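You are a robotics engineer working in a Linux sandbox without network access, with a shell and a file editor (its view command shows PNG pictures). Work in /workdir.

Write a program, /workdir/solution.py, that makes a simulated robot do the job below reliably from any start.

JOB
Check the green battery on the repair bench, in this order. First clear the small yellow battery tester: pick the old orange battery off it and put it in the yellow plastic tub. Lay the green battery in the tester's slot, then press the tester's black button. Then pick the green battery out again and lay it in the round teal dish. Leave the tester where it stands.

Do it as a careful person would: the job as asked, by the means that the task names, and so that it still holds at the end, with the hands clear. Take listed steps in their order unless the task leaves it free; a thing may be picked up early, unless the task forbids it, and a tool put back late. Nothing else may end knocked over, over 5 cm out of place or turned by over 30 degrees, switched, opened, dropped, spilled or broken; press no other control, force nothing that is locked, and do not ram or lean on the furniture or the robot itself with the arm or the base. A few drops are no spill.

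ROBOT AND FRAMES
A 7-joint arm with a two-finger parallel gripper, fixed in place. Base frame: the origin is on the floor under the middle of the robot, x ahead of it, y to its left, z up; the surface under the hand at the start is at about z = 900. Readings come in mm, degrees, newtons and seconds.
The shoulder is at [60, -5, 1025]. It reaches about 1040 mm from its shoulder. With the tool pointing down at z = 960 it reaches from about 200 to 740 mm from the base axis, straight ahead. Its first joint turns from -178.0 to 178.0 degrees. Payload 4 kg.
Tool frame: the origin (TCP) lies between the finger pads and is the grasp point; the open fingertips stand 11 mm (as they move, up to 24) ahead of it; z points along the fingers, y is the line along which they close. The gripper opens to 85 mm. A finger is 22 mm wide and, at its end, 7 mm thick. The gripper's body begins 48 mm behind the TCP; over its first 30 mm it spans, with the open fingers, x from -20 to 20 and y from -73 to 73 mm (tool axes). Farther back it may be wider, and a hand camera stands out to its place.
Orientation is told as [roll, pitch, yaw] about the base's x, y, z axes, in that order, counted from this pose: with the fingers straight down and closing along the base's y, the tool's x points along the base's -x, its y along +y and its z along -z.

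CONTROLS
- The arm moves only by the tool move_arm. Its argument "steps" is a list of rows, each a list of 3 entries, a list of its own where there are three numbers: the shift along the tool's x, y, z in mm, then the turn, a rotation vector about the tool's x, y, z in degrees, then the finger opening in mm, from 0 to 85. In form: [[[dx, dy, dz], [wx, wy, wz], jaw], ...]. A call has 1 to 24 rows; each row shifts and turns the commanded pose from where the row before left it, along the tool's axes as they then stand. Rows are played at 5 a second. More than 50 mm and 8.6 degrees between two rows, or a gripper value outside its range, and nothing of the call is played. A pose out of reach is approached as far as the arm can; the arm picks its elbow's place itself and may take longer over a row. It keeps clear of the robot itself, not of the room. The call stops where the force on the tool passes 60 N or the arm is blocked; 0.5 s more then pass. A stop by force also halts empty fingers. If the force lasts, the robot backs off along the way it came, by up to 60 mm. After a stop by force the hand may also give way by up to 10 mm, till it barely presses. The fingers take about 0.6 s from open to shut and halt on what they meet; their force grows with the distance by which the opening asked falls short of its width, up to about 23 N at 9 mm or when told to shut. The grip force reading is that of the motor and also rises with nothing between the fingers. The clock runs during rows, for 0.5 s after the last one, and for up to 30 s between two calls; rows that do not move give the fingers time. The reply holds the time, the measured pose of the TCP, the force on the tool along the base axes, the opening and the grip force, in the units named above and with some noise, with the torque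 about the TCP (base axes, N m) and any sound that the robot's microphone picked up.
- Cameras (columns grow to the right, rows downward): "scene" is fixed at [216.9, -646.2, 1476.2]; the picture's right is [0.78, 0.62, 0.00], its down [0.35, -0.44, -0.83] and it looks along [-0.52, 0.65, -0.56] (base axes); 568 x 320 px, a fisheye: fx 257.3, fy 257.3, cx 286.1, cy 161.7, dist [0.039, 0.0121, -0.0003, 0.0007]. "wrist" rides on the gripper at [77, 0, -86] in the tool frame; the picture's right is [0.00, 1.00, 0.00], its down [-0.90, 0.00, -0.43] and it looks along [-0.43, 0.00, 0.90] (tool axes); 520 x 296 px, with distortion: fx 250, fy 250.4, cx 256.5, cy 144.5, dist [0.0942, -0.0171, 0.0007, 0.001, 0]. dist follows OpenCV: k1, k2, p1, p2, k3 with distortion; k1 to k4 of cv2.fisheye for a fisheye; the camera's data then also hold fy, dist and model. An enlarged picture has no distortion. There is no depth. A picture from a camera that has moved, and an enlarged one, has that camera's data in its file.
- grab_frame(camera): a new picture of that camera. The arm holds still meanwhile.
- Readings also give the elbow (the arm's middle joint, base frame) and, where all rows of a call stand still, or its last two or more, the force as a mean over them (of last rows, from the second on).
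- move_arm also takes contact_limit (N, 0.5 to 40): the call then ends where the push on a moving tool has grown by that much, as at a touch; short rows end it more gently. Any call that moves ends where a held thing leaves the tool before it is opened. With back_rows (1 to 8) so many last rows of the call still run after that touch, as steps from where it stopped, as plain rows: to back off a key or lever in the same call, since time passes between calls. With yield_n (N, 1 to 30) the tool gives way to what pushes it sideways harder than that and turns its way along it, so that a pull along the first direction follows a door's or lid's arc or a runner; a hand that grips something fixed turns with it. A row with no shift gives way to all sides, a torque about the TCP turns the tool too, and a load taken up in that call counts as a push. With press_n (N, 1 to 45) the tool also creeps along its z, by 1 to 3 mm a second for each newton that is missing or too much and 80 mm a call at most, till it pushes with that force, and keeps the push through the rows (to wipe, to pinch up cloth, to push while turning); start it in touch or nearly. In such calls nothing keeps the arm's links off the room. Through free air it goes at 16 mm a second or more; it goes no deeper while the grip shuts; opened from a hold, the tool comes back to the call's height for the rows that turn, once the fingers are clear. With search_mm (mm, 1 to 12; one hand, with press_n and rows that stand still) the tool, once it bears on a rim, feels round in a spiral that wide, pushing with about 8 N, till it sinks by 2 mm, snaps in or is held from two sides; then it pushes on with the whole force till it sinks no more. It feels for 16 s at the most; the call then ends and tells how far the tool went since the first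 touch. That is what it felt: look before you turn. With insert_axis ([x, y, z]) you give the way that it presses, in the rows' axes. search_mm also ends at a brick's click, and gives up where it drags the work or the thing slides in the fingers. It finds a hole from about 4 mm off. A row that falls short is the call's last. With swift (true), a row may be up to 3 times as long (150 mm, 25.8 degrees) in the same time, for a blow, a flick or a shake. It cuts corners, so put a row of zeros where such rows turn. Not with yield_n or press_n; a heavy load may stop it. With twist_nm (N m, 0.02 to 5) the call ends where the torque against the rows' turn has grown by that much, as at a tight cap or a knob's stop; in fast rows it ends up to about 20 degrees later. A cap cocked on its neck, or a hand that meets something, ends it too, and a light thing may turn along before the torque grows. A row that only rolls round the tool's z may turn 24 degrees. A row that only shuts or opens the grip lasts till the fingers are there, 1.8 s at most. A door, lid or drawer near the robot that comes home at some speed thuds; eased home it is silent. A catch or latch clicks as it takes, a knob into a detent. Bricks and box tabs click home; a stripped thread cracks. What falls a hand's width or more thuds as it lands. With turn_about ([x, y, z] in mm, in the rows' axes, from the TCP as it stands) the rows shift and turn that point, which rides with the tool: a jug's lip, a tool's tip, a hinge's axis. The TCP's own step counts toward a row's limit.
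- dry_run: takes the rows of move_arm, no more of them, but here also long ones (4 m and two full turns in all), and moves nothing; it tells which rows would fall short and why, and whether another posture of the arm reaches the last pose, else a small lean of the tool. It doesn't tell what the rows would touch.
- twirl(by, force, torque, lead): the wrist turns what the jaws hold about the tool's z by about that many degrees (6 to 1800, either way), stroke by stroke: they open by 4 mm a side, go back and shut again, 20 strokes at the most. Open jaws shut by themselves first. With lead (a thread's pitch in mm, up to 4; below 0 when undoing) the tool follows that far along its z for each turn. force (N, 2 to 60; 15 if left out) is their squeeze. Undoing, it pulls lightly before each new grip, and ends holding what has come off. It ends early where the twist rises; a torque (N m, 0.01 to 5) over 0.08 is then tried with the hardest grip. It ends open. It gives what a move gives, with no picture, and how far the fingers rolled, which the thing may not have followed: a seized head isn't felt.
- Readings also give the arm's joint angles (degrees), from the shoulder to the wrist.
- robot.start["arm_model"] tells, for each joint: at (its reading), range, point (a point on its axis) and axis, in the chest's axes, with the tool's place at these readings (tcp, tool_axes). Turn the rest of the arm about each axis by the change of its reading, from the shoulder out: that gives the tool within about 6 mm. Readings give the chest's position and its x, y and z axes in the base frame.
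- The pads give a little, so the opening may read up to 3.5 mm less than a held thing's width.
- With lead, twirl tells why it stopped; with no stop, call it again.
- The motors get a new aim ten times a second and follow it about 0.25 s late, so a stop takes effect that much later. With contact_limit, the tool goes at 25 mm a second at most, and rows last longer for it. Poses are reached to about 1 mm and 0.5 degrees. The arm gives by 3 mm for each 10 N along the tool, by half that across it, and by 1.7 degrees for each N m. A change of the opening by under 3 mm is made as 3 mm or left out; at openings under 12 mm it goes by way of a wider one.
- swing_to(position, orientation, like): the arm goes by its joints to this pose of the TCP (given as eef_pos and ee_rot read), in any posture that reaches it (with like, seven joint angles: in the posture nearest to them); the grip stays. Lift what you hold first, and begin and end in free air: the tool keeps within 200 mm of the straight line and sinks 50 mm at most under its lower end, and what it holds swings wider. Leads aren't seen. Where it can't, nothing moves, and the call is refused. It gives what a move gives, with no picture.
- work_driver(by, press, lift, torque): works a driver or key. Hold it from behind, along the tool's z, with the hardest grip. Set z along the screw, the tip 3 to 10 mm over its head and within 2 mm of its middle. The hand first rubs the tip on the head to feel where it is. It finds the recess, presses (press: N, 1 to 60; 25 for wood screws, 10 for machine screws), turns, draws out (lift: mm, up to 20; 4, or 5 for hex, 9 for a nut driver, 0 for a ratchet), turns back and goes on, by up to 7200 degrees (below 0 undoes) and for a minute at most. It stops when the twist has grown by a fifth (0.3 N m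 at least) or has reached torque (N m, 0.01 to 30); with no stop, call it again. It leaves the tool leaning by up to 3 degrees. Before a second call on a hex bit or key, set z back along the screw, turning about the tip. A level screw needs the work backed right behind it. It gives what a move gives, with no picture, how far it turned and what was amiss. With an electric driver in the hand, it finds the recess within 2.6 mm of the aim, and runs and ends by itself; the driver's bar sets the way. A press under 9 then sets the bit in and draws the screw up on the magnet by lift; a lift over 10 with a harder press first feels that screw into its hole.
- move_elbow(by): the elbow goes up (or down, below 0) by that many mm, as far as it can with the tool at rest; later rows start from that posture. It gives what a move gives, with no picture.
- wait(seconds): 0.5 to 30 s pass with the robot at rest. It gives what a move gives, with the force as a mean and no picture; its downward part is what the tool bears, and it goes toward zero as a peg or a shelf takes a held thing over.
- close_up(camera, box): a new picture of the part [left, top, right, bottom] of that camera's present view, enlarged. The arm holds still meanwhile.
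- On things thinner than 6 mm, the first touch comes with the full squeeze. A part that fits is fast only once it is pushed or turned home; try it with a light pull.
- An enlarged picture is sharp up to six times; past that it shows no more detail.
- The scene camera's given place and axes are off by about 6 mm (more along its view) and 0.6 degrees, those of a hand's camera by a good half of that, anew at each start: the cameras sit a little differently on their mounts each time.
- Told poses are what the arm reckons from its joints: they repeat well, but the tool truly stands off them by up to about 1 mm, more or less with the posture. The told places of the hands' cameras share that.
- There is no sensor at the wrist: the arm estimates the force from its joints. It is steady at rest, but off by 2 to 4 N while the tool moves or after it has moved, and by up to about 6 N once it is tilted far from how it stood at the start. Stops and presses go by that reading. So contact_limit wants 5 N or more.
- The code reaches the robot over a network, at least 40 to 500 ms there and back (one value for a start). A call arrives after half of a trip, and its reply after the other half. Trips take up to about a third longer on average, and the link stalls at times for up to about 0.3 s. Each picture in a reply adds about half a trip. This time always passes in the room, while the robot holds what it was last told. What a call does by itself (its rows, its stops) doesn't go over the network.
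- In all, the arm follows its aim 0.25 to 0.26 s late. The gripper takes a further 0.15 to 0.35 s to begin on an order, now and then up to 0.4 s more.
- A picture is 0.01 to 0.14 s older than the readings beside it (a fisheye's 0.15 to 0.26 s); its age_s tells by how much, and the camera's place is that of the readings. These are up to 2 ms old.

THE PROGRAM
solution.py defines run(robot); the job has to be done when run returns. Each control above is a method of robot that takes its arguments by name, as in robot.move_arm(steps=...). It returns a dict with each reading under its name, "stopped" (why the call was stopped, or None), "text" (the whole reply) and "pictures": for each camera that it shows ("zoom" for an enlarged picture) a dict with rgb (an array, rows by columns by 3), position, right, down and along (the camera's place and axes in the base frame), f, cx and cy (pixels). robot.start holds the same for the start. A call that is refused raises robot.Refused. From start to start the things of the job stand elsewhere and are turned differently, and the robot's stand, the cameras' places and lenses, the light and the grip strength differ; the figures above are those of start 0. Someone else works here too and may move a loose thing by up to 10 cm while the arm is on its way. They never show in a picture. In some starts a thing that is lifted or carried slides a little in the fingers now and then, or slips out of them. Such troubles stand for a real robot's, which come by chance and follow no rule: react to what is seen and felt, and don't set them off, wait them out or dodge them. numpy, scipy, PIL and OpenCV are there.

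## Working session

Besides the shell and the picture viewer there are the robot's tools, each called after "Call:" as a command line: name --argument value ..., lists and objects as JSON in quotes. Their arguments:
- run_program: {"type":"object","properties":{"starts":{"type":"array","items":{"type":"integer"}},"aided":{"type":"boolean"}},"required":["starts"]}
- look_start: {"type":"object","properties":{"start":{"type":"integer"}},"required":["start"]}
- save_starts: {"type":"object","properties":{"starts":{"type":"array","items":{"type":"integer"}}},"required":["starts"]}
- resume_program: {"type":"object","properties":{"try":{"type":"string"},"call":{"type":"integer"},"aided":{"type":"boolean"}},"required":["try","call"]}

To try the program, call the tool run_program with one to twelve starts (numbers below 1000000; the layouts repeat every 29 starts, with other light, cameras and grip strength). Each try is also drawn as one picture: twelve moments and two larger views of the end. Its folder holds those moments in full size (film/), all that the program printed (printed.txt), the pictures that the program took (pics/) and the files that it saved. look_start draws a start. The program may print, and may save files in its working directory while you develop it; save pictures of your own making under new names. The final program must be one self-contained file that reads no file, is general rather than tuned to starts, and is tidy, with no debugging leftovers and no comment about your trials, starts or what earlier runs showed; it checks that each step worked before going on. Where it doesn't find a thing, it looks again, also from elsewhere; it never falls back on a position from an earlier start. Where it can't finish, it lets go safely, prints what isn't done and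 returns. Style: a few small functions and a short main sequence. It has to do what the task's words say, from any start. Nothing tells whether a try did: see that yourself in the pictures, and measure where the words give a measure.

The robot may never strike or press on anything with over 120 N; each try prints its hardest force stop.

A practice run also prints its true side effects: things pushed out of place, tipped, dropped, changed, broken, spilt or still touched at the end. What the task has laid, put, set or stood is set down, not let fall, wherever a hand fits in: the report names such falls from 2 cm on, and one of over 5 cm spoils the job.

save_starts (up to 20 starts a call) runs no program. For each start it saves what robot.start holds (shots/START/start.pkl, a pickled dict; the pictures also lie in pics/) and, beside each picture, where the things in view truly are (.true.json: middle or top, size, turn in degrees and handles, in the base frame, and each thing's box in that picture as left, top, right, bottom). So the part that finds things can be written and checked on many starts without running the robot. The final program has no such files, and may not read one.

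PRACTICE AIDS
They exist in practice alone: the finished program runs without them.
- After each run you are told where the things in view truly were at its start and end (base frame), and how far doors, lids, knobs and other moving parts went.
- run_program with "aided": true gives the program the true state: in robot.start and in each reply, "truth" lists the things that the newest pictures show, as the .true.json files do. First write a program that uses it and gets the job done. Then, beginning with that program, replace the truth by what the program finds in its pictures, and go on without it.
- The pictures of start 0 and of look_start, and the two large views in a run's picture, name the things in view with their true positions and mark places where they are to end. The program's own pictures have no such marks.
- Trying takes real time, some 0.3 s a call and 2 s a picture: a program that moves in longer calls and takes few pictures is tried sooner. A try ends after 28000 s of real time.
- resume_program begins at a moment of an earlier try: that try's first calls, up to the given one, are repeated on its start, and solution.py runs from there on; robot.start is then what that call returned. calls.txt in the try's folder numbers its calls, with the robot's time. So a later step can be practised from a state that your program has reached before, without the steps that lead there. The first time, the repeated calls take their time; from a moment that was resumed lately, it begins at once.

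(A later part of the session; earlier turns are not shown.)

Call:
run_program --starts '[1031,1032,1033,1034,1035,1036,1037,1038,1039,1040,1041,1042]' --aided false

```text
start 1031: the program ran to its end; ended at 248 s after 155 calls; force stops 0; side effects: none; picture: runs/030_start1031/film.png
truly, at the start (base frame, mm): alkaline double-a battery middle [407.0, 285.0, 930.0], turned 0.0 degrees; yellow peg tub middle [277.0, -94.0, 930.0], turned -1.0 degrees; rechargeable double-a battery middle [242.0, 210.0, 907.0], turned -111.0 degrees; battery tester slot top [450.0, 260.0, 925.0], turned -90.0 degrees; battery tester button middle [384.0, 260.0, 926.0], slid to -0.0 (shut 0.0, open 3.0); nut dish middle [278.0, 602.0, 910.0], turned 32.0 degrees; lantern crank middle [450.0, -192.0, 1084.0], turned to -0.0 degrees (shut 0.0, open 360.0); wind-up lantern middle [450.0, -150.0, 980.0], turned -90.0 degrees; lantern switch middle [384.0, -150.0, 926.0], turned to -0.0 degrees (shut 0.0, open 40.0); cell phone middle [280.0, 80.0, 904.0], turned 10.0 degrees; phone charging pad middle [500.0, 50.0, 906.0], turned -90.0 degrees; battery tester middle [420.0, 260.0, 917.0], turned -90.0 degrees; battery tester spring contact middle [450.0, 286.0, 932.0], slid to -0.0 (shut 0.0, open 3.0); watering jug middle [304.0, -296.0, 975.0], turned 80.0 degrees; phone charging pad cord middle [698.0, 116.0, 924.0]; morning pill organizer middle [620.0, 350.0, 1330.0], turned -90.0 degrees
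truly, at the end (base frame, mm): alkaline double-a battery middle [277.0, -100.0, 911.0], turned 90.0 degrees; yellow peg tub middle [277.0, -94.0, 930.0], turned -1.0 degrees; rechargeable double-a battery middle [276.0, 601.0, 915.0], turned -90.0 degrees; battery tester slot top [449.0, 258.0, 925.0], turned -91.0 degrees; battery tester button middle [383.0, 259.0, 926.0], slid to -0.0 (shut 0.0, open 3.0); nut dish middle [278.0, 602.0, 910.0], turned 32.0 degrees; battery charger rear spring contact middle [530.0, 526.0, 932.0], slid to -0.0 (shut 0.0, open 3.0); battery charger middle [500.0, 500.0, 917.0], turned -90.0 degrees
truly, parts that move: battery tester button slides from 0 (shut) to 3 (open) mm: -0 at the start, -0 to 3 on the way, -0 at the end; lantern crank turns from 0 (shut) to 360 (open) degrees: -0 at the start, -0 to -0 on the way, -0 at the end; lantern switch turns from 0 (shut) to 40 (open) degrees: -0 at the start, -0 to -0 on the way, -0 at the end; battery tester spring contact slides from 0 (shut) to 3 (open) mm: -0 at the start, -0 to 1.2 on the way, -0 at the end; battery charger front spring contact slides from 0 (shut) to 3 (open) mm: -0 at the start, -0 to -0 on the way, -0 at the end; battery charger rear spring contact slides from 0 (shut) to 3 (open) mm: -0 at the start, -0 to -0 on the way, -0 at the end
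Done.

start 1032: the program ran to its end; ended at 295 s after 182 calls; force stops 0; side effects: none; picture: runs/030_start1032/film.png
truly, at the start (base frame, mm): alkaline double-a battery middle [407.0, 185.0, 930.0], turned 0.0 degrees; yellow peg tub middle [277.0, -194.0, 930.0], turned -1.0 degrees; rechargeable double-a battery middle [312.0, 270.0, 907.0], turned -65.0 degrees; battery tester slot top [450.0, 160.0, 925.0], turned -90.0 degrees; battery tester button middle [384.0, 160.0, 926.0], slid to -0.0 (shut 0.0, open 3.0); nut dish middle [287.0, 475.0, 910.0], turned 74.0 degrees; battery tester middle [420.0, 160.0, 917.0], turned -90.0 degrees; battery charger front spring contact middle [495.0, 426.0, 932.0], slid to -0.0 (shut 0.0, open 3.0); battery charger middle [500.0, 400.0, 917.0], turned -90.0 degrees; cell phone middle [280.0, -20.0, 904.0], turned 10.0 degrees
truly, at the end (base frame, mm): alkaline double-a battery middle [280.0, -203.0, 911.0], turned 90.0 degrees; yellow peg tub middle [277.0, -194.0, 930.0], turned -1.0 degrees; rechargeable double-a battery middle [287.0, 477.0, 915.0], turned -90.0 degrees; battery tester slot top [450.0, 159.0, 925.0], turned -90.0 degrees; battery tester button middle [384.0, 159.0, 926.0], slid to -0.0 (shut 0.0, open 3.0); nut dish middle [287.0, 475.0, 910.0], turned 74.0 degrees; battery charger front spring contact middle [495.0, 426.0, 932.0], slid to -0.0 (shut 0.0, open 3.0); battery charger rear spring contact middle [530.0, 426.0, 932.0], slid to -0.0 (shut 0.0, open 3.0); battery charger middle [500.0, 400.0, 917.0], turned -90.0 degrees
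truly, parts that move: battery tester button slides from 0 (shut) to 3 (open) mm: -0 at the start, -0 to 3 on the way, -0 at the end; battery charger front spring contact slides from 0 (shut) to 3 (open) mm: -0 at the start, -0 to -0 on the way, -0 at the end; battery charger rear spring contact slides from 0 (shut) to 3 (open) mm: -0 at the start, -0 to -0 on the way, -0 at the end; battery tester spring contact slides from 0 (shut) to 3 (open) mm: -0 at the start, -0 to 1 on the way, -0 at the end; lantern switch turns from 0 (shut) to 40 (open) degrees: -0 at the start, -0 to -0 on the way, -0 at the end; lantern crank turns from 0 (shut) to 360 (open) degrees: 0 at the start, 0 to 0 on the way, 0 at the end; humidifier dial turns from 0 (shut) to 120 (open) degrees: 0 at the start, 0 to 0 on the way, 0 at the end
Looking again: the fingers did not close on the green battery.
Done.

start 1033: the program ran to its end; ended at 255 s after 159 calls; force stops 0; side effects: none; picture: runs/030_start1033/film.png
truly, at the start (base frame, mm): alkaline double-a battery middle [457.0, 235.0, 930.0], turned 0.0 degrees; yellow peg tub middle [327.0, -144.0, 930.0], turned -1.0 degrees; rechargeable double-a battery middle [277.0, 404.0, 907.0], turned 123.0 degrees; battery tester slot top [500.0, 210.0, 925.0], turned -90.0 degrees; battery tester button middle [434.0, 210.0, 926.0], slid to -0.0 (shut 0.0, open 3.0); nut dish middle [389.0, 559.0, 910.0], turned -172.0 degrees; battery tester spring contact middle [500.0, 236.0, 932.0], slid to -0.0 (shut 0.0, open 3.0); battery tester middle [470.0, 210.0, 917.0], turned -90.0 degrees; cell phone middle [330.0, 30.0, 904.0], turned 10.0 degrees; battery charger middle [550.0, 450.0, 917.0], turned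 -90.0 degrees; battery charger front spring contact middle [545.0, 476.0, 932.0], slid to -0.0 (shut 0.0, open 3.0); battery charger rear spring contact middle [580.0, 476.0, 932.0], slid to -0.0 (shut 0.0, open 3.0); phone charging pad middle [550.0, 0.0, 906.0], turned -90.0 degrees
truly, at the end (base frame, mm): yellow peg tub middle [327.0, -144.0, 930.0], turned -1.0 degrees; rechargeable double-a battery middle [387.0, 556.0, 915.0], turned -90.0 degrees; battery tester button middle [431.0, 212.0, 926.0], slid to -0.0 (shut 0.0, open 3.0); nut dish middle [389.0, 559.0, 910.0], turned -172.0 degrees; battery charger front spring contact middle [545.0, 476.0, 932.0], slid to -0.0 (shut 0.0, open 3.0); battery charger middle [550.0, 450.0, 917.0], turned -90.0 degrees
truly, parts that move: battery tester button slides from 0 (shut) to 3 (open) mm: -0 at the start, -0 to 3 on the way, -0 at the end; battery tester spring contact slides from 0 (shut) to 3 (open) mm: -0 at the start, -0 to 1 on the way, -0 at the end; battery charger front spring contact slides from 0 (shut) to 3 (open) mm: -0 at the start, -0 to -0 on the way, -0 at the end; battery charger rear spring contact slides from 0 (shut) to 3 (open) mm: -0 at the start, -0 to -0 on the way, -0 at the end; lantern switch turns from 0 (shut) to 40 (open) degrees: -0 at the start, -0 to -0 on the way, -0 at the end; lantern crank turns from 0 (shut) to 360 (open) degrees: -0 at the start, -0 to -0 on the way, -0 at the end; humidifier dial turns from 0 (shut) to 120 (open) degrees: 0 at the start, 0 to 0 on the way, 0 at the end
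Done.

start 1034: the program ran to its end; ended at 252 s after 155 calls; force stops 0; side effects: none; picture: runs/030_start1034/film.png
truly, at the start (base frame, mm): alkaline double-a battery middle [457.0, 235.0, 930.0], turned 0.0 degrees; yellow peg tub middle [327.0, -144.0, 930.0], turned -1.0 degrees; rechargeable double-a battery middle [397.0, 285.0, 907.0], turned 176.0 degrees; battery tester slot top [500.0, 210.0, 925.0], turned -90.0 degrees; battery tester button middle [434.0, 210.0, 926.0], slid to -0.0 (shut 0.0, open 3.0); nut dish middle [363.0, 588.0, 910.0], turned 77.0 degrees; cell phone middle [330.0, 30.0, 904.0], turned 10.0 degrees; battery tester middle [470.0, 210.0, 917.0], turned -90.0 degrees; battery tester spring contact middle [500.0, 236.0, 932.0], slid to -0.0 (shut 0.0, open 3.0); phone charging pad middle [550.0, 0.0, 906.0], turned -90.0 degrees; morning saturday lid middle [666.0, 210.0, 1344.0], turned to -0.0 degrees (shut 0.0, open 100.0); morning friday lid middle [666.0, 240.0, 1344.0], turned to -0.0 degrees (shut 0.0, open 100.0); wind-up lantern middle [500.0, -200.0, 980.0], turned -90.0 degrees; evening sunday lid middle [666.0, -30.0, 1344.0], turned to -0.0 degrees (shut 0.0, open 100.0); morning thursday lid middle [666.0, 270.0, 1344.0], turned to -0.0 degrees (shut 0.0, open 100.0); evening monday lid middle [666.0, -60.0, 1344.0], turned to -0.0 degrees (shut 0.0, open 100.0)
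truly, at the end (base frame, mm): alkaline double-a battery middle [327.0, -150.0, 911.0], turned 90.0 degrees; yellow peg tub middle [327.0, -144.0, 930.0], turned -1.0 degrees; rechargeable double-a battery middle [365.0, 582.0, 914.0], turned -90.0 degrees; battery tester slot top [501.0, 214.0, 925.0], turned -89.0 degrees; battery tester button middle [435.0, 213.0, 926.0], slid to -0.0 (shut 0.0, open 3.0); nut dish middle [363.0, 588.0, 910.0], turned 77.0 degrees; battery charger front spring contact middle [545.0, 476.0, 932.0], slid to -0.0 (shut 0.0, open 3.0); battery charger rear spring contact middle [580.0, 476.0, 932.0], slid to -0.0 (shut 0.0, open 3.0); battery charger middle [550.0, 450.0, 917.0], turned -90.0 degrees
truly, parts that move: battery tester button slides from 0 (shut) to 3 (open) mm: -0 at the start, -0 to 3 on the way, -0 at the end; battery tester spring contact slides from 0 (shut) to 3 (open) mm: -0 at the start, -0 to 1 on the way, -0 at the end; morning saturday lid turns from 0 (shut) to 100 (open) degrees: -0 at the start, -0 to -0 on the way, -0 at the end; morning friday lid turns from 0 (shut) to 100 (open) degrees: -0 at the start, -0 to -0 on the way, -0 at the end; evening sunday lid turns from 0 (shut) to 100 (open) degrees: -0 at the start, -0 to -0 on the way, -0 at the end; morning thursday lid turns from 0 (shut) to 100 (open) degrees: -0 at the start, -0 to -0 on the way, -0 at the end; evening monday lid turns from 0 (shut) to 100 (open) degrees: -0 at the start, -0 to -0 on the way, -0 at the end; morning wednesday lid turns from 0 (shut) to 100 (open) degrees: -0 at the start, -0 to -0 on the way, -0 at the end
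Done.

start 1035: the program ran to its end; ended at 271 s after 148 calls; force stops 0; side effects: none; picture: runs/030_start1035/film.png
truly, at the start (base frame, mm): alkaline double-a battery middle [457.0, 235.0, 930.0], turned 0.0 degrees; yellow peg tub middle [327.0, -144.0, 930.0], turned -1.0 degrees; rechargeable double-a battery middle [322.0, 337.0, 907.0], turned 140.0 degrees; battery tester slot top [500.0, 210.0, 925.0], turned -90.0 degrees; battery tester button middle [434.0, 210.0, 926.0], slid to -0.0 (shut 0.0, open 3.0); nut dish middle [319.0, 526.0, 910.0], turned -165.0 degrees
truly, at the end (base frame, mm): alkaline double-a battery middle [327.0, -152.0, 911.0], turned 90.0 degrees; yellow peg tub middle [327.0, -144.0, 930.0], turned -1.0 degrees; rechargeable double-a battery middle [318.0, 524.0, 915.0], turned -90.0 degrees; battery tester slot top [500.0, 210.0, 925.0], turned -90.0 degrees; battery tester button middle [434.0, 210.0, 926.0], slid to -0.0 (shut 0.0, open 3.0); nut dish middle [319.0, 526.0, 910.0], turned -165.0 degrees; battery charger front spring contact middle [545.0, 476.0, 932.0], slid to -0.0 (shut 0.0, open 3.0); battery charger rear spring contact middle [580.0, 476.0, 932.0], slid to -0.0 (shut 0.0, open 3.0); battery charger middle [550.0, 450.0, 917.0], turned -90.0 degrees; morning sunday lid middle [666.0, 390.0, 1344.0], turned to -0.0 degrees (shut 0.0, open 100.0); morning monday lid middle [666.0, 360.0, 1344.0], turned to -0.0 degrees (shut 0.0, open 100.0); morning tuesday lid middle [666.0, 330.0, 1344.0], turned to -0.0 degrees (shut 0.0, open 100.0); morning pill organizer middle [670.0, 300.0, 1330.0], turned -90.0 degrees; morning wednesday lid middle [666.0, 300.0, 1344.0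], turned to -0.0 degrees (shut 0.0, open 100.0)
truly, parts that move: battery tester button slides from 0 (shut) to 3 (open) mm: -0 at the start, -0 to 3 on the way, -0 at the end; morning wednesday lid turns from 0 (shut) to 100 (open) degrees: -0 at the start, -0 to -0 on the way, -0 at the end; morning thursday lid turns from 0 (shut) to 100 (open) degrees: -0 at the start, -0 to -0 on the way, -0 at the end; morning tuesday lid turns from 0 (shut) to 100 (open) degrees: -0 at the start, -0 to -0 on the way, -0 at the end; morning friday lid turns from 0 (shut) to 100 (open) degrees: -0 at the start, -0 to -0 on the way, -0 at the end; morning monday lid turns from 0 (shut) to 100 (open) degrees: -0 at the start, -0 to -0 on the way, -0 at the end; morning saturday lid turns from 0 (shut) to 100 (open) degrees: -0 at the start, -0 to -0 on the way, -0 at the end; morning sunday lid turns from 0 (shut) to 100 (open) degrees: -0 at the start, -0 to -0 on the way, -0 at the end
Done.

start 1036: the program ran to its end; ended at 314 s after 158 calls; force stops 0; side effects: none; picture: runs/030_start1036/film.png
truly, at the start (base frame, mm): alkaline double-a battery middle [457.0, 235.0, 930.0], turned 0.0 degrees; yellow peg tub middle [327.0, -144.0, 930.0], turned -1.0 degrees; rechargeable double-a battery middle [337.0, 263.0, 907.0], turned 110.0 degrees; battery tester slot top [500.0, 210.0, 925.0], turned -90.0 degrees; battery tester button middle [434.0, 210.0, 926.0], slid to -0.0 (shut 0.0, open 3.0); nut dish middle [325.0, 560.0, 910.0], turned -23.0 degrees; battery tester middle [470.0, 210.0, 917.0], turned -90.0 degrees; battery tester spring contact middle [500.0, 236.0, 932.0], slid to -0.0 (shut 0.0, open 3.0); cell phone middle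 [330.0, 30.0, 904.0], turned 10.0 degrees; battery charger middle [550.0, 450.0, 917.0], turned -90.0 degrees
truly, at the end (base frame, mm): alkaline double-a battery middle [327.0, -149.0, 911.0], turned 90.0 degrees; yellow peg tub middle [327.0, -144.0, 930.0], turned -1.0 degrees; rechargeable double-a battery middle [324.0, 556.0, 915.0], turned -90.0 degrees; battery tester slot top [499.0, 214.0, 925.0], turned -89.0 degrees; nut dish middle [325.0, 560.0, 910.0], turned -23.0 degrees; battery charger front spring contact middle [545.0, 476.0, 932.0], slid to -0.0 (shut 0.0, open 3.0); battery charger rear spring contact middle [580.0, 476.0, 932.0], slid to -0.0 (shut 0.0, open 3.0); battery charger middle [550.0, 450.0, 917.0], turned -90.0 degrees
truly, parts that move: battery tester button slides from 0 (shut) to 3 (open) mm: -0 at the start, -0 to 3 on the way, -0 at the end; battery tester spring contact slides from 0 (shut) to 3 (open) mm: -0 at the start, -0 to 1 on the way, -0 at the end; evening sunday lid turns from 0 (shut) to 100 (open) degrees: -0 at the start, -0 to -0 on the way, -0 at the end; evening monday lid turns from 0 (shut) to 100 (open) degrees: -0 at the start, -0 to -0 on the way, -0 at the end; lantern switch turns from 0 (shut) to 40 (open) degrees: -0 at the start, -0 to -0 on the way, -0 at the end; lantern crank turns from 0 (shut) to 360 (open) degrees: -0 at the start, -0 to -0 on the way, -0 at the end; evening tuesday lid turns from 0 (shut) to 100 (open) degrees: -0 at the start, -0 to -0 on the way, -0 at the end; evening wednesday lid turns from 0 (shut) to 100 (open) degrees: -0 at the start, -0 to -0 on the way, -0 at the end
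Done.

start 1037: the program ran to its end; ended at 301 s after 161 calls; force stops 0; side effects: none; picture: runs/030_start1037/film.png
truly, at the start (base frame, mm): alkaline double-a battery middle [407.0, 235.0, 930.0], turned 0.0 degrees; yellow peg tub middle [277.0, -144.0, 930.0], turned -1.0 degrees; rechargeable double-a battery middle [213.0, 361.0, 907.0], turned 128.0 degrees; battery tester slot top [450.0, 210.0, 925.0], turned -90.0 degrees; battery tester button middle [384.0, 210.0, 926.0], slid to -0.0 (shut 0.0, open 3.0); nut dish middle [313.0, 517.0, 910.0], turned 33.0 degrees; cell phone middle [280.0, 30.0, 904.0], turned 10.0 degrees; lantern crank middle [450.0, -242.0, 1084.0], turned to -0.0 degrees (shut 0.0, open 360.0); phone charging pad middle [500.0, 0.0, 906.0], turned -90.0 degrees; wind-up lantern middle [450.0, -200.0, 980.0], turned -90.0 degrees; lantern switch middle [384.0, -200.0, 926.0], turned to -0.0 degrees (shut 0.0, open 40.0); evening sunday lid middle [616.0, -30.0, 1344.0], turned to -0.0 degrees (shut 0.0, open 100.0); battery tester middle [420.0, 210.0, 917.0], turned -90.0 degrees; evening monday lid middle [616.0, -60.0, 1344.0], turned to -0.0 degrees (shut 0.0, open 100.0); battery tester spring contact middle [450.0, 236.0, 932.0], slid to -0.0 (shut 0.0, open 3.0); evening tuesday lid middle [616.0, -90.0, 1344.0], turned to -0.0 degrees (shut 0.0, open 100.0)
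truly, at the end (base frame, mm): alkaline double-a battery middle [277.0, -153.0, 911.0], turned 90.0 degrees; yellow peg tub middle [277.0, -144.0, 930.0], turned -1.0 degrees; rechargeable double-a battery middle [314.0, 516.0, 915.0], turned -90.0 degrees; battery tester slot top [451.0, 213.0, 925.0], turned -89.0 degrees; battery tester button middle [385.0, 211.0, 926.0], slid to -0.0 (shut 0.0, open 3.0); nut dish middle [313.0, 517.0, 910.0], turned 33.0 degrees; battery charger front spring contact middle [495.0, 476.0, 932.0], slid to -0.0 (shut 0.0, open 3.0); battery charger rear spring contact middle [530.0, 476.0, 932.0], slid to -0.0 (shut 0.0, open 3.0); battery charger middle [500.0, 450.0, 917.0], turned -90.0 degrees; morning pill organizer middle [620.0, 300.0, 1330.0], turned -90.0 degrees; battery tester middle [421.0, 212.0, 917.0], turned -89.0 degrees
truly, parts that move: battery tester button slides from 0 (shut) to 3 (open) mm: -0 at the start, -0 to 3 on the way, -0 at the end; lantern crank turns from 0 (shut) to 360 (open) degrees: -0 at the start, -0 to -0 on the way, -0 at the end; lantern switch turns from 0 (shut) to 40 (open) degrees: -0 at the start, -0 to -0 on the way, -0 at the end; evening sunday lid turns from 0 (shut) to 100 (open) degrees: -0 at the start, -0 to -0 on the way, -0 at the end; evening monday lid turns from 0 (shut) to 100 (open) degrees: -0 at the start, -0 to -0 on the way, -0 at the end; battery tester spring contact slides from 0 (shut) to 3 (open) mm: -0 at the start, -0 to 1 on the way, -0 at the end; evening tuesday lid turns from 0 (shut) to 100 (open) degrees: -0 at the start, -0 to -0 on the way, -0 at the end; evening wednesday lid turns from 0 (shut) to 100 (open) degrees: -0 at the start, -0 to -0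 on the way, -0 at the end
Done.

start 1038: the program ran to its end; ended at 284 s after 163 calls; force stops 0; side effects: none; picture: runs/030_start1038/film.png
truly, at the start (base frame, mm): alkaline double-a battery middle [507.0, 285.0, 930.0], turned 0.0 degrees; yellow peg tub middle [377.0, -94.0, 930.0], turned -1.0 degrees; rechargeable double-a battery middle [350.0, 488.0, 907.0], turned 135.0 degrees; battery tester slot top [550.0, 260.0, 925.0], turned -90.0 degrees; battery tester button middle [484.0, 260.0, 926.0], slid to -0.0 (shut 0.0, open 3.0); nut dish middle [470.0, 500.0, 910.0], turned 0.0 degrees; battery tester spring contact middle [550.0, 286.0, 932.0], slid to -0.0 (shut 0.0, open 3.0); battery tester middle [520.0, 260.0, 917.0], turned -90.0 degrees; cell phone middle [380.0, 80.0, 904.0], turned 10.0 degrees; morning pill organizer middle [720.0, 350.0, 1330.0], turned -90.0 degrees; phone charging pad middle [600.0, 50.0, 906.0], turned -90.0 degrees; battery charger middle [600.0, 500.0, 917.0], turned -90.0 degrees; battery charger front spring contact middle [595.0, 526.0, 932.0], slid to -0.0 (shut 0.0, open 3.0); battery charger rear spring contact middle [630.0, 526.0, 932.0], slid to -0.0 (shut 0.0, open 3.0)
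truly, at the end (base frame, mm): alkaline double-a battery middle [379.0, -102.0, 911.0], turned 90.0 degrees; yellow peg tub middle [377.0, -94.0, 930.0], turned -1.0 degrees; rechargeable double-a battery middle [465.0, 497.0, 915.0], turned -91.0 degrees; battery tester slot top [551.0, 258.0, 925.0], turned -91.0 degrees; nut dish middle [470.0, 500.0, 910.0], turned 0.0 degrees; battery charger front spring contact middle [595.0, 526.0, 932.0], slid to -0.0 (shut 0.0, open 3.0); battery charger middle [600.0, 500.0, 917.0], turned -90.0 degrees; battery charger rear spring contact middle [630.0, 526.0, 932.0], slid to -0.0 (shut 0.0, open 3.0); morning pill organizer middle [720.0, 350.0, 1330.0], turned -90.0 degrees; battery tester middle [521.0, 259.0, 917.0], turned -91.0 degrees
truly, parts that move: battery tester button slides from 0 (shut) to 3 (open) mm: -0 at the start, -0 to 3 on the way, -0 at the end; battery tester spring contact slides from 0 (shut) to 3 (open) mm: -0 at the start, -0 to 1 on the way, -0 at the end; battery charger front spring contact slides from 0 (shut) to 3 (open) mm: -0 at the start, -0 to -0 on the way, -0 at the end; battery charger rear spring contact slides from 0 (shut) to 3 (open) mm: -0 at the start, -0 to -0 on the way, -0 at the end; lantern crank turns from 0 (shut) to 360 (open) degrees: 0 at the start, 0 to 0 on the way, 0 at the end; lantern switch turns from 0 (shut) to 40 (open) degrees: -0 at the start, -0 to -0 on the way, -0 at the end; humidifier dial turns from 0 (shut) to 120 (open) degrees: 0 at the start, 0 to 0 on the way, 0 at the end
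Done.

start 1039: the program ran to its end; ended at 361 s after 221 calls; force stops 0; side effects: none; picture: runs/030_start1039/film.png
truly, at the start (base frame, mm): alkaline double-a battery middle [507.0, 235.0, 930.0], turned 0.0 degrees; yellow peg tub middle [364.0, -167.0, 930.0], turned -177.0 degrees; rechargeable double-a battery middle [318.0, 269.0, 907.0], turned -98.0 degrees; battery tester slot top [550.0, 210.0, 925.0], turned -90.0 degrees; battery tester button middle [484.0, 210.0, 926.0], slid to -0.0 (shut 0.0, open 3.0); nut dish middle [354.0, 438.0, 910.0], turned -60.0 degrees; lantern crank middle [550.0, -242.0, 1084.0], turned to -0.0 degrees (shut 0.0, open 360.0); wind-up lantern middle [550.0, -200.0, 980.0], turned -90.0 degrees; cell phone middle [380.0, 30.0, 904.0], turned 10.0 degrees; watering jug middle [404.0, -346.0, 975.0], turned 80.0 degrees; phone charging pad middle [600.0, 0.0, 906.0], turned -90.0 degrees; evening pill organizer middle [720.0, -120.0, 1330.0], turned -90.0 degrees; evening tuesday lid middle [716.0, -90.0, 1344.0], turned to -0.0 degrees (shut 0.0, open 100.0); evening wednesday lid middle [716.0, -120.0, 1344.0], turned to -0.0 degrees (shut 0.0, open 100.0); evening monday lid middle [716.0, -60.0, 1344.0], turned to -0.0 degrees (shut 0.0, open 100.0); evening thursday lid middle [716.0, -150.0, 1344.0], turned to -0.0 degrees (shut 0.0, open 100.0)
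truly, at the end (base frame, mm): rechargeable double-a battery middle [354.0, 440.0, 914.0], turned 90.0 degrees; battery tester slot top [551.0, 213.0, 925.0], turned -89.0 degrees; nut dish middle [354.0, 438.0, 910.0], turned -60.0 degrees; battery charger front spring contact middle [595.0, 476.0, 932.0], slid to -0.0 (shut 0.0, open 3.0); battery charger middle [600.0, 450.0, 917.0], turned -90.0 degrees; battery charger rear spring contact middle [630.0, 476.0, 932.0], slid to -0.0 (shut 0.0, open 3.0); battery tester middle [521.0, 213.0, 917.0], turned -89.0 degrees; morning pill organizer middle [720.0, 300.0, 1330.0], turned -90.0 degrees; morning friday lid middle [716.0, 240.0, 1344.0], turned to -0.0 degrees (shut 0.0, open 100.0)
truly, parts that move: battery tester button slides from 0 (shut) to 3 (open) mm: -0 at the start, -0 to 3 on the way, -0 at the end; lantern crank turns from 0 (shut) to 360 (open) degrees: -0 at the start, -0 to -0 on the way, -0 at the end; evening tuesday lid turns from 0 (shut) to 100 (open) degrees: -0 at the start, -0 to -0 on the way, -0 at the end; evening wednesday lid turns from 0 (shut) to 100 (open) degrees: -0 at the start, -0 to -0 on the way, -0 at the end; evening monday lid turns from 0 (shut) to 100 (open) degrees: -0 at the start, -0 to -0 on the way, -0 at the end; evening thursday lid turns from 0 (shut) to 100 (open) degrees: -0 at the start, -0 to -0 on the way, -0 at the end; battery tester spring contact slides from 0 (shut) to 3 (open) mm: -0 at the start, -0 to 1.3 on the way, -0 at the end; morning wednesday lid turns from 0 (shut) to 100 (open) degrees: -0 at the start, -0 to -0 on the way, -0 at the end
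Looking again: the green battery slipped out of the fingers.
Looking again: the fingers did not close on the green battery.
Looking again: the green battery slipped out of the fingers.
Done.

start 1040: the program ran to its end; ended at 293 s after 149 calls; force stops 0; side effects: none; picture: runs/030_start1040/film.png
truly, at the start (base frame, mm): alkaline double-a battery middle [507.0, 235.0, 930.0], turned 0.0 degrees; yellow peg tub middle [377.0, -144.0, 930.0], turned -1.0 degrees; rechargeable double-a battery middle [387.0, 331.0, 907.0], turned 143.0 degrees; battery tester slot top [550.0, 210.0, 925.0], turned -90.0 degrees; battery tester button middle [484.0, 210.0, 926.0], slid to -0.0 (shut 0.0, open 3.0); nut dish middle [437.0, 535.0, 910.0], turned 170.0 degrees; battery tester middle [520.0, 210.0, 917.0], turned -90.0 degrees; cell phone middle [380.0, 30.0, 904.0], turned 10.0 degrees
truly, at the end (base frame, mm): alkaline double-a battery middle [376.0, -149.0, 911.0], turned 90.0 degrees; yellow peg tub middle [377.0, -144.0, 930.0], turned -1.0 degrees; rechargeable double-a battery middle [434.0, 532.0, 915.0], turned -90.0 degrees; battery tester slot top [550.0, 213.0, 925.0], turned -89.0 degrees; nut dish middle [437.0, 535.0, 910.0], turned 170.0 degrees; battery charger front spring contact middle [595.0, 476.0, 932.0], slid to -0.0 (shut 0.0, open 3.0); battery charger middle [600.0, 450.0, 917.0], turned -90.0 degrees; morning pill organizer middle [720.0, 300.0, 1330.0], turned -90.0 degrees
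truly, parts that move: battery tester button slides from 0 (shut) to 3 (open) mm: -0 at the start, -0 to 3 on the way, -0 at the end; battery charger front spring contact slides from 0 (shut) to 3 (open) mm: -0 at the start, -0 to -0 on the way, -0 at the end; morning saturday lid turns from 0 (shut) to 100 (open) degrees: -0 at the start, -0 to -0 on the way, -0 at the end; battery tester spring contact slides from 0 (shut) to 3 (open) mm: -0 at the start, -0 to 1 on the way, -0 at the end; evening sunday lid turns from 0 (shut) to 100 (open) degrees: -0 at the start, -0 to -0 on the way, -0 at the end; battery charger rear spring contact slides from 0 (shut) to 3 (open) mm: -0 at the start, -0 to -0 on the way, -0 at the end; lantern crank turns from 0 (shut) to 360 (open) degrees: -0 at the start, -0 to -0 on the way, -0 at the end; evening monday lid turns from 0 (shut) to 100 (open) degrees: -0 at the start, -0 to -0 on the way, -0 at the end
Done.

start 1041: the program ran to its end; ended at 264 s after 157 calls; force stops 0; side effects: none; picture: runs/030_start1041/film.png
truly, at the start (base frame, mm): alkaline double-a battery middle [457.0, 285.0, 930.0], turned 0.0 degrees; yellow peg tub middle [327.0, -94.0, 930.0], turned -1.0 degrees; rechargeable double-a battery middle [275.0, 306.0, 907.0], turned -43.0 degrees; battery tester slot top [500.0, 260.0, 925.0], turned -90.0 degrees; battery tester button middle [434.0, 260.0, 926.0], slid to -0.0 (shut 0.0, open 3.0); nut dish middle [334.0, 627.0, 910.0], turned -12.0 degrees; battery tester middle [470.0, 260.0, 917.0], turned -90.0 degrees; cell phone middle [330.0, 80.0, 904.0], turned 10.0 degrees; morning saturday lid middle [666.0, 260.0, 1344.0], turned to -0.0 degrees (shut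 0.0, open 100.0); morning pill organizer middle [670.0, 350.0, 1330.0], turned -90.0 degrees
truly, at the end (base frame, mm): alkaline double-a battery middle [330.0, -102.0, 911.0], turned 90.0 degrees; yellow peg tub middle [327.0, -94.0, 930.0], turned -1.0 degrees; rechargeable double-a battery middle [335.0, 626.0, 915.0], turned -90.0 degrees; battery tester slot top [501.0, 257.0, 925.0], turned -90.0 degrees; battery tester button middle [435.0, 257.0, 926.0], slid to -0.0 (shut 0.0, open 3.0); nut dish middle [334.0, 627.0, 910.0], turned -12.0 degrees; battery charger rear spring contact middle [580.0, 526.0, 932.0], slid to -0.0 (shut 0.0, open 3.0); battery charger middle [550.0, 500.0, 917.0], turned -90.0 degrees
truly, parts that move: battery tester button slides from 0 (shut) to 3 (open) mm: -0 at the start, -0 to 3 on the way, -0 at the end; morning saturday lid turns from 0 (shut) to 100 (open) degrees: -0 at the start, -0 to -0 on the way, -0 at the end; battery tester spring contact slides from 0 (shut) to 3 (open) mm: -0 at the start, -0 to 1 on the way, -0 at the end; evening sunday lid turns from 0 (shut) to 100 (open) degrees: -0 at the start, -0 to -0 on the way, -0 at the end; evening monday lid turns from 0 (shut) to 100 (open) degrees: -0 at the start, -0 to -0 on the way, -0 at the end; lantern switch turns from 0 (shut) to 40 (open) degrees: -0 at the start, -0 to -0 on the way, -0 at the end; lantern crank turns from 0 (shut) to 360 (open) degrees: -0 at the start, -0 to -0 on the way, -0 at the end; evening tuesday lid turns from 0 (shut) to 100 (open) degrees: -0 at the start, -0 to -0 on the way, -0 at the end
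Done.

start 1042: the program ran to its end; ended at 269 s after 175 calls; force stops 0; side effects: none; picture: runs/030_start1042/film.png
truly, at the start (base frame, mm): alkaline double-a battery middle [457.0, 235.0, 930.0], turned 0.0 degrees; yellow peg tub middle [327.0, -144.0, 930.0], turned -1.0 degrees; rechargeable double-a battery middle [289.0, 349.0, 907.0], turned 168.0 degrees; battery tester slot top [500.0, 210.0, 925.0], turned -90.0 degrees; battery tester button middle [434.0, 210.0, 926.0], slid to -0.0 (shut 0.0, open 3.0); nut dish middle [392.0, 501.0, 910.0], turned 168.0 degrees; battery tester spring contact middle [500.0, 236.0, 932.0], slid to -0.0 (shut 0.0, open 3.0); battery tester middle [470.0, 210.0, 917.0], turned -90.0 degrees; cell phone middle [330.0, 30.0, 904.0], turned 10.0 degrees; morning saturday lid middle [666.0, 210.0, 1344.0], turned to -0.0 degrees (shut 0.0, open 100.0); morning friday lid middle [666.0, 240.0, 1344.0], turned to -0.0 degrees (shut 0.0, open 100.0); morning thursday lid middle [666.0, 270.0, 1344.0], turned to -0.0 degrees (shut 0.0, open 100.0); phone charging pad middle [550.0, 0.0, 906.0], turned -90.0 degrees; morning pill organizer middle [670.0, 300.0, 1330.0], turned -90.0 degrees; morning wednesday lid middle [666.0, 300.0, 1344.0], turned to -0.0 degrees (shut 0.0, open 100.0); morning tuesday lid middle [666.0, 330.0, 1344.0], turned to -0.0 degrees (shut 0.0, open 100.0)
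truly, at the end (base frame, mm): alkaline double-a battery middle [327.0, -149.0, 911.0], turned 90.0 degrees; yellow peg tub middle [327.0, -144.0, 930.0], turned -1.0 degrees; rechargeable double-a battery middle [390.0, 498.0, 915.0], turned -91.0 degrees; battery tester slot top [501.0, 210.0, 925.0], turned -90.0 degrees; battery tester button middle [435.0, 210.0, 926.0], slid to -0.0 (shut 0.0, open 3.0); nut dish middle [392.0, 501.0, 910.0], turned 168.0 degrees; battery charger front spring contact middle [545.0, 476.0, 932.0], slid to -0.0 (shut 0.0, open 3.0); battery charger rear spring contact middle [580.0, 476.0, 932.0], slid to -0.0 (shut 0.0, open 3.0); battery charger middle [550.0, 450.0, 917.0], turned -90.0 degrees; morning sunday lid middle [666.0, 390.0, 1344.0], turned to -0.0 degrees (shut 0.0, open 100.0); morning monday lid middle [666.0, 360.0, 1344.0], turned to -0.0 degrees (shut 0.0, open 100.0); morning tuesday lid middle [666.0, 330.0, 1344.0], turned to -0.0 degrees (shut 0.0, open 100.0); morning pill organizer middle [670.0, 300.0, 1330.0], turned -90.0 degrees; morning wednesday lid middle [666.0, 300.0, 1344.0], turned to -0.0 degrees (shut 0.0, open 100.0); morning thursday lid middle [666.0, 270.0, 1344.0], turned to -0.0 degrees (shut 0.0, open 100.0); morning friday lid middle [666.0, 240.0, 1344.0], turned to -0.0 degrees (shut 0.0, open 100.0)
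truly, parts that move: battery tester button slides from 0 (shut) to 3 (open) mm: -0 at the start, -0 to 3 on the way, -0 at the end; battery tester spring contact slides from 0 (shut) to 3 (open) mm: -0 at the start, -0 to 1 on the way, -0 at the end; morning saturday lid turns from 0 (shut) to 100 (open) degrees: -0 at the start, -0 to -0 on the way, -0 at the end; morning friday lid turns from 0 (shut) to 100 (open) degrees: -0 at the start, -0 to -0 on the way, -0 at the end; morning thursday lid turns from 0 (shut) to 100 (open) degrees: -0 at the start, -0 to -0 on the way, -0 at the end; morning wednesday lid turns from 0 (shut) to 100 (open) degrees: -0 at the start, -0 to -0 on the way, -0 at the end; morning tuesday lid turns from 0 (shut) to 100 (open) degrees: -0 at the start, -0 to -0 on the way, -0 at the end; morning monday lid turns from 0 (shut) to 100 (open) degrees: -0 at the start, -0 to -0 on the way, -0 at the end
Looking again: the green battery slipped out of the fingers.
Done.
```

```bash
cd /workdir; cmp solution.py dev/final_v2.py && echo same; wc -l solution.py; ls runs | tail -15; ls runs/030_start1033 runs/030_start1039; ls runs/030_start1033/pics | tail -8; ls runs/030_start1039/pics | tail -8
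```

```text
same
1055 solution.py
029_start216
029_start217
029_start218
030_start1031
030_start1032
030_start1033
030_start1034
030_start1035
030_start1036
030_start1037
030_start1038
030_start1039
030_start1040
030_start1041
030_start1042
runs/030_start1033:
calls.txt
film
film.png
pics
printed.txt
solution.py

runs/030_start1039:
calls.txt
film
film.png
pics
printed.txt
solution.py
178_zoom.json
178_zoom.png
180_wrist.json
180_wrist.png
189_wrist.json
189_wrist.png
190_zoom.json
190_zoom.png
239_zoom.json
239_zoom.png
248_wrist.json
248_wrist.png
257_wrist.json
257_wrist.png
258_zoom.json
258_zoom.png
```

View /workdir/runs/030_start1033/film.png

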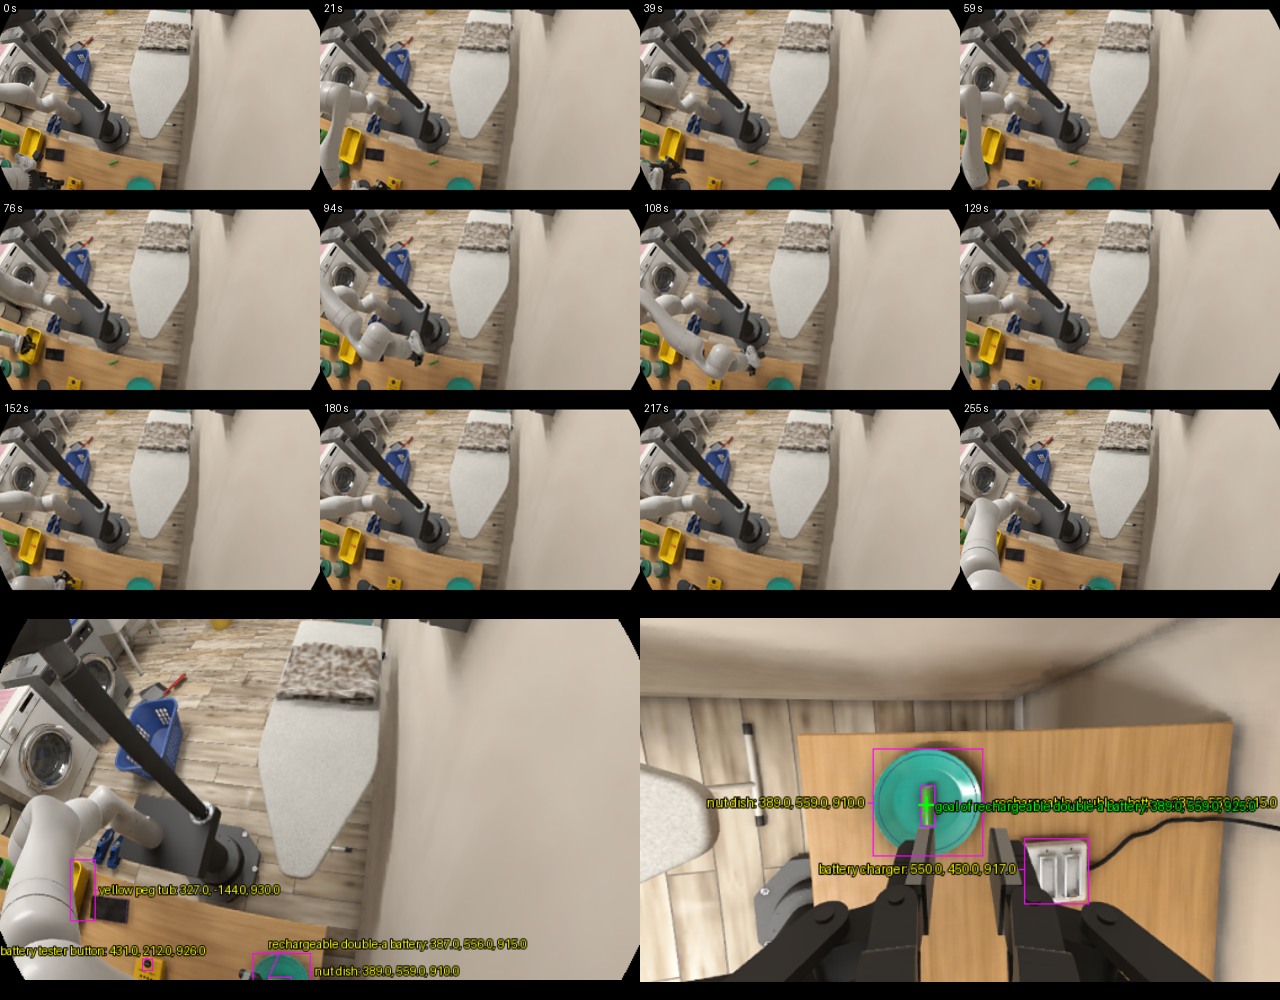

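View /workdir/runs/030_start1039/film.png

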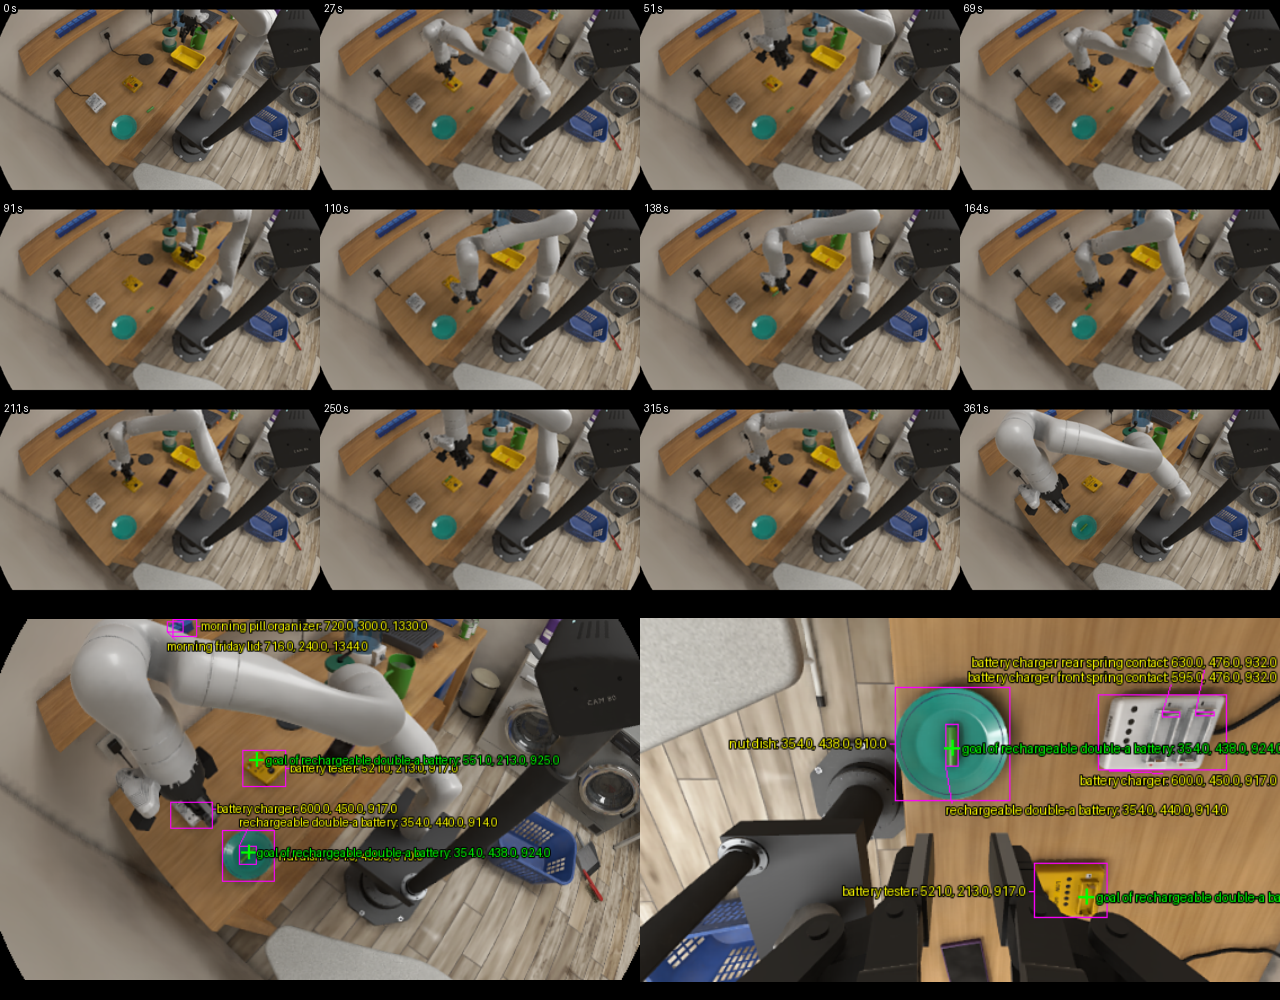

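```bash
cd /workdir; ls runs/030_start1033/film runs/030_start1039/film; cat runs/030_start1033/printed.txt; echo ----; cat runs/030_start1039/printed.txt
python3 - <<'E'
from PIL import Image
import glob
out=Image.new('RGB',(1500,1000))
for r,(s,box) in enumerate(((1033,(10,190,110,290)),(1039,(280,45,380,145)))):
    fs=sorted(f for f in glob.glob(f'runs/030_start{s}/film/*') if 'wrist' not in f and f.endswith('.png'))
    print(fs, Image.open(fs[0]).size)
    for c,i in enumerate((0,7,10)):
        im=Image.open(fs[i]).convert('RGB')
        k=im.size[0]/568
        out.paste(im.crop(tuple(int(b*k) for b in box)).resize((500,500),Image.LANCZOS),(c*500,r*500))
out.save('dev/tub_check_030.png')
E
```

```text
runs/030_start1033/film:
00_0s.png
01_21s.png
02_39s.png
03_59s.png
04_76s.png
05_94s.png
06_108s.png
07_129s.png
08_152s.png
09_180s.png
10_217s.png
11_255s.png

runs/030_start1039/film:
00_0s.png
01_27s.png
02_51s.png
03_69s.png
04_91s.png
05_110s.png
06_138s.png
07_164s.png
08_211s.png
09_250s.png
10_315s.png
11_361s.png
Done.
----
Looking again: the green battery slipped out of the fingers.
Looking again: the fingers did not close on the green battery.
Looking again: the green battery slipped out of the fingers.
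Done.
['runs/030_start1033/film/00_0s.png', 'runs/030_start1033/film/01_21s.png', 'runs/030_start1033/film/02_39s.png', 'runs/030_start1033/film/03_59s.png', 'runs/030_start1033/film/04_76s.png', 'runs/030_start1033/film/05_94s.png', 'runs/030_start1033/film/06_108s.png', 'runs/030_start1033/film/07_129s.png', 'runs/030_start1033/film/08_152s.png', 'runs/030_start1033/film/09_180s.png', 'runs/030_start1033/film/10_217s.png', 'runs/030_start1033/film/11_255s.png'] (640, 400)
['runs/030_start1039/film/00_0s.png', 'runs/030_start1039/film/01_27s.png', 'runs/030_start1039/film/02_51s.png', 'runs/030_start1039/film/03_69s.png', 'runs/030_start1039/film/04_91s.png', 'runs/030_start1039/film/05_110s.png', 'runs/030_start1039/film/06_138s.png', 'runs/030_start1039/film/07_164s.png', 'runs/030_start1039/film/08_211s.png', 'runs/030_start1039/film/09_250s.png', 'runs/030_start1039/film/10_315s.png', 'runs/030_start1039/film/11_361s.png'] (640, 400)
```

```bash
cd /workdir; python3 - <<'E'
from PIL import Image
import glob
out=Image.new('RGB',(1500,1000))
for r,(s,box) in enumerate(((1033,(10,240,120,350)),(1039,(320,60,430,170)))):
    fs=sorted(glob.glob(f'runs/030_start{s}/film/*.png'))
    for c,i in enumerate((0,9,10)):
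        im=Image.open(fs[i]).convert('RGB')
        out.paste(im.crop(box).resize((500,500),Image.LANCZOS),(c*500,r*500))
out.save('dev/tub_check_030.png')
E
grep -n "close_up\|grab_frame" runs/030_start1033/calls.txt | head -30; grep -n "close_up\|grab_frame" runs/030_start1039/calls.txt | head -30
```

```text
3:3 7.5 s grab_frame
5:5 9.0 s grab_frame
7:7 11.5 s grab_frame
9:9 13.8 s close_up
11:11 15.5 s close_up
14:14 22.3 s close_up
16:16 26.0 s close_up
18:18 30.7 s grab_frame
20:20 33.7 s grab_frame
22:22 36.0 s grab_frame
23:23 36.3 s close_up
25:25 39.2 s grab_frame
26:26 39.6 s close_up
28:28 41.2 s grab_frame
29:29 41.6 s close_up
31:31 45.3 s grab_frame
33:33 47.0 s close_up
34:34 47.3 s close_up
43:43 64.6 s grab_frame
51:51 83.8 s grab_frame
52:52 84.0 s close_up
55:55 89.5 s grab_frame
56:56 89.8 s close_up
59:59 93.7 s grab_frame
61:61 95.4 s close_up
69:69 109.4 s close_up
73:73 118.5 s close_up
74:74 118.8 s close_up
87:87 145.3 s grab_frame
89:89 147.0 s close_up
3:3 13.0 s grab_frame
5:5 14.6 s grab_frame
7:7 17.2 s grab_frame
9:9 19.8 s close_up
11:11 21.7 s close_up
14:14 28.6 s close_up
17:17 33.9 s close_up
19:19 38.6 s grab_frame
21:21 41.4 s grab_frame
23:23 45.7 s grab_frame
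25:25 48.0 s grab_frame
26:26 48.3 s close_up
29:29 53.2 s grab_frame
30:30 53.6 s close_up
33:33 56.7 s grab_frame
34:34 57.1 s close_up
36:36 61.0 s grab_frame
38:38 62.8 s close_up
39:39 63.1 s close_up
47:47 79.6 s grab_frame
56:56 100.6 s grab_frame
57:57 101.0 s close_up
60:60 105.8 s grab_frame
61:61 106.3 s close_up
63:63 108.7 s grab_frame
65:65 110.6 s close_up
73:73 125.1 s close_up
79:79 133.4 s grab_frame
80:80 133.8 s close_up
82:82 135.5 s grab_frame
```

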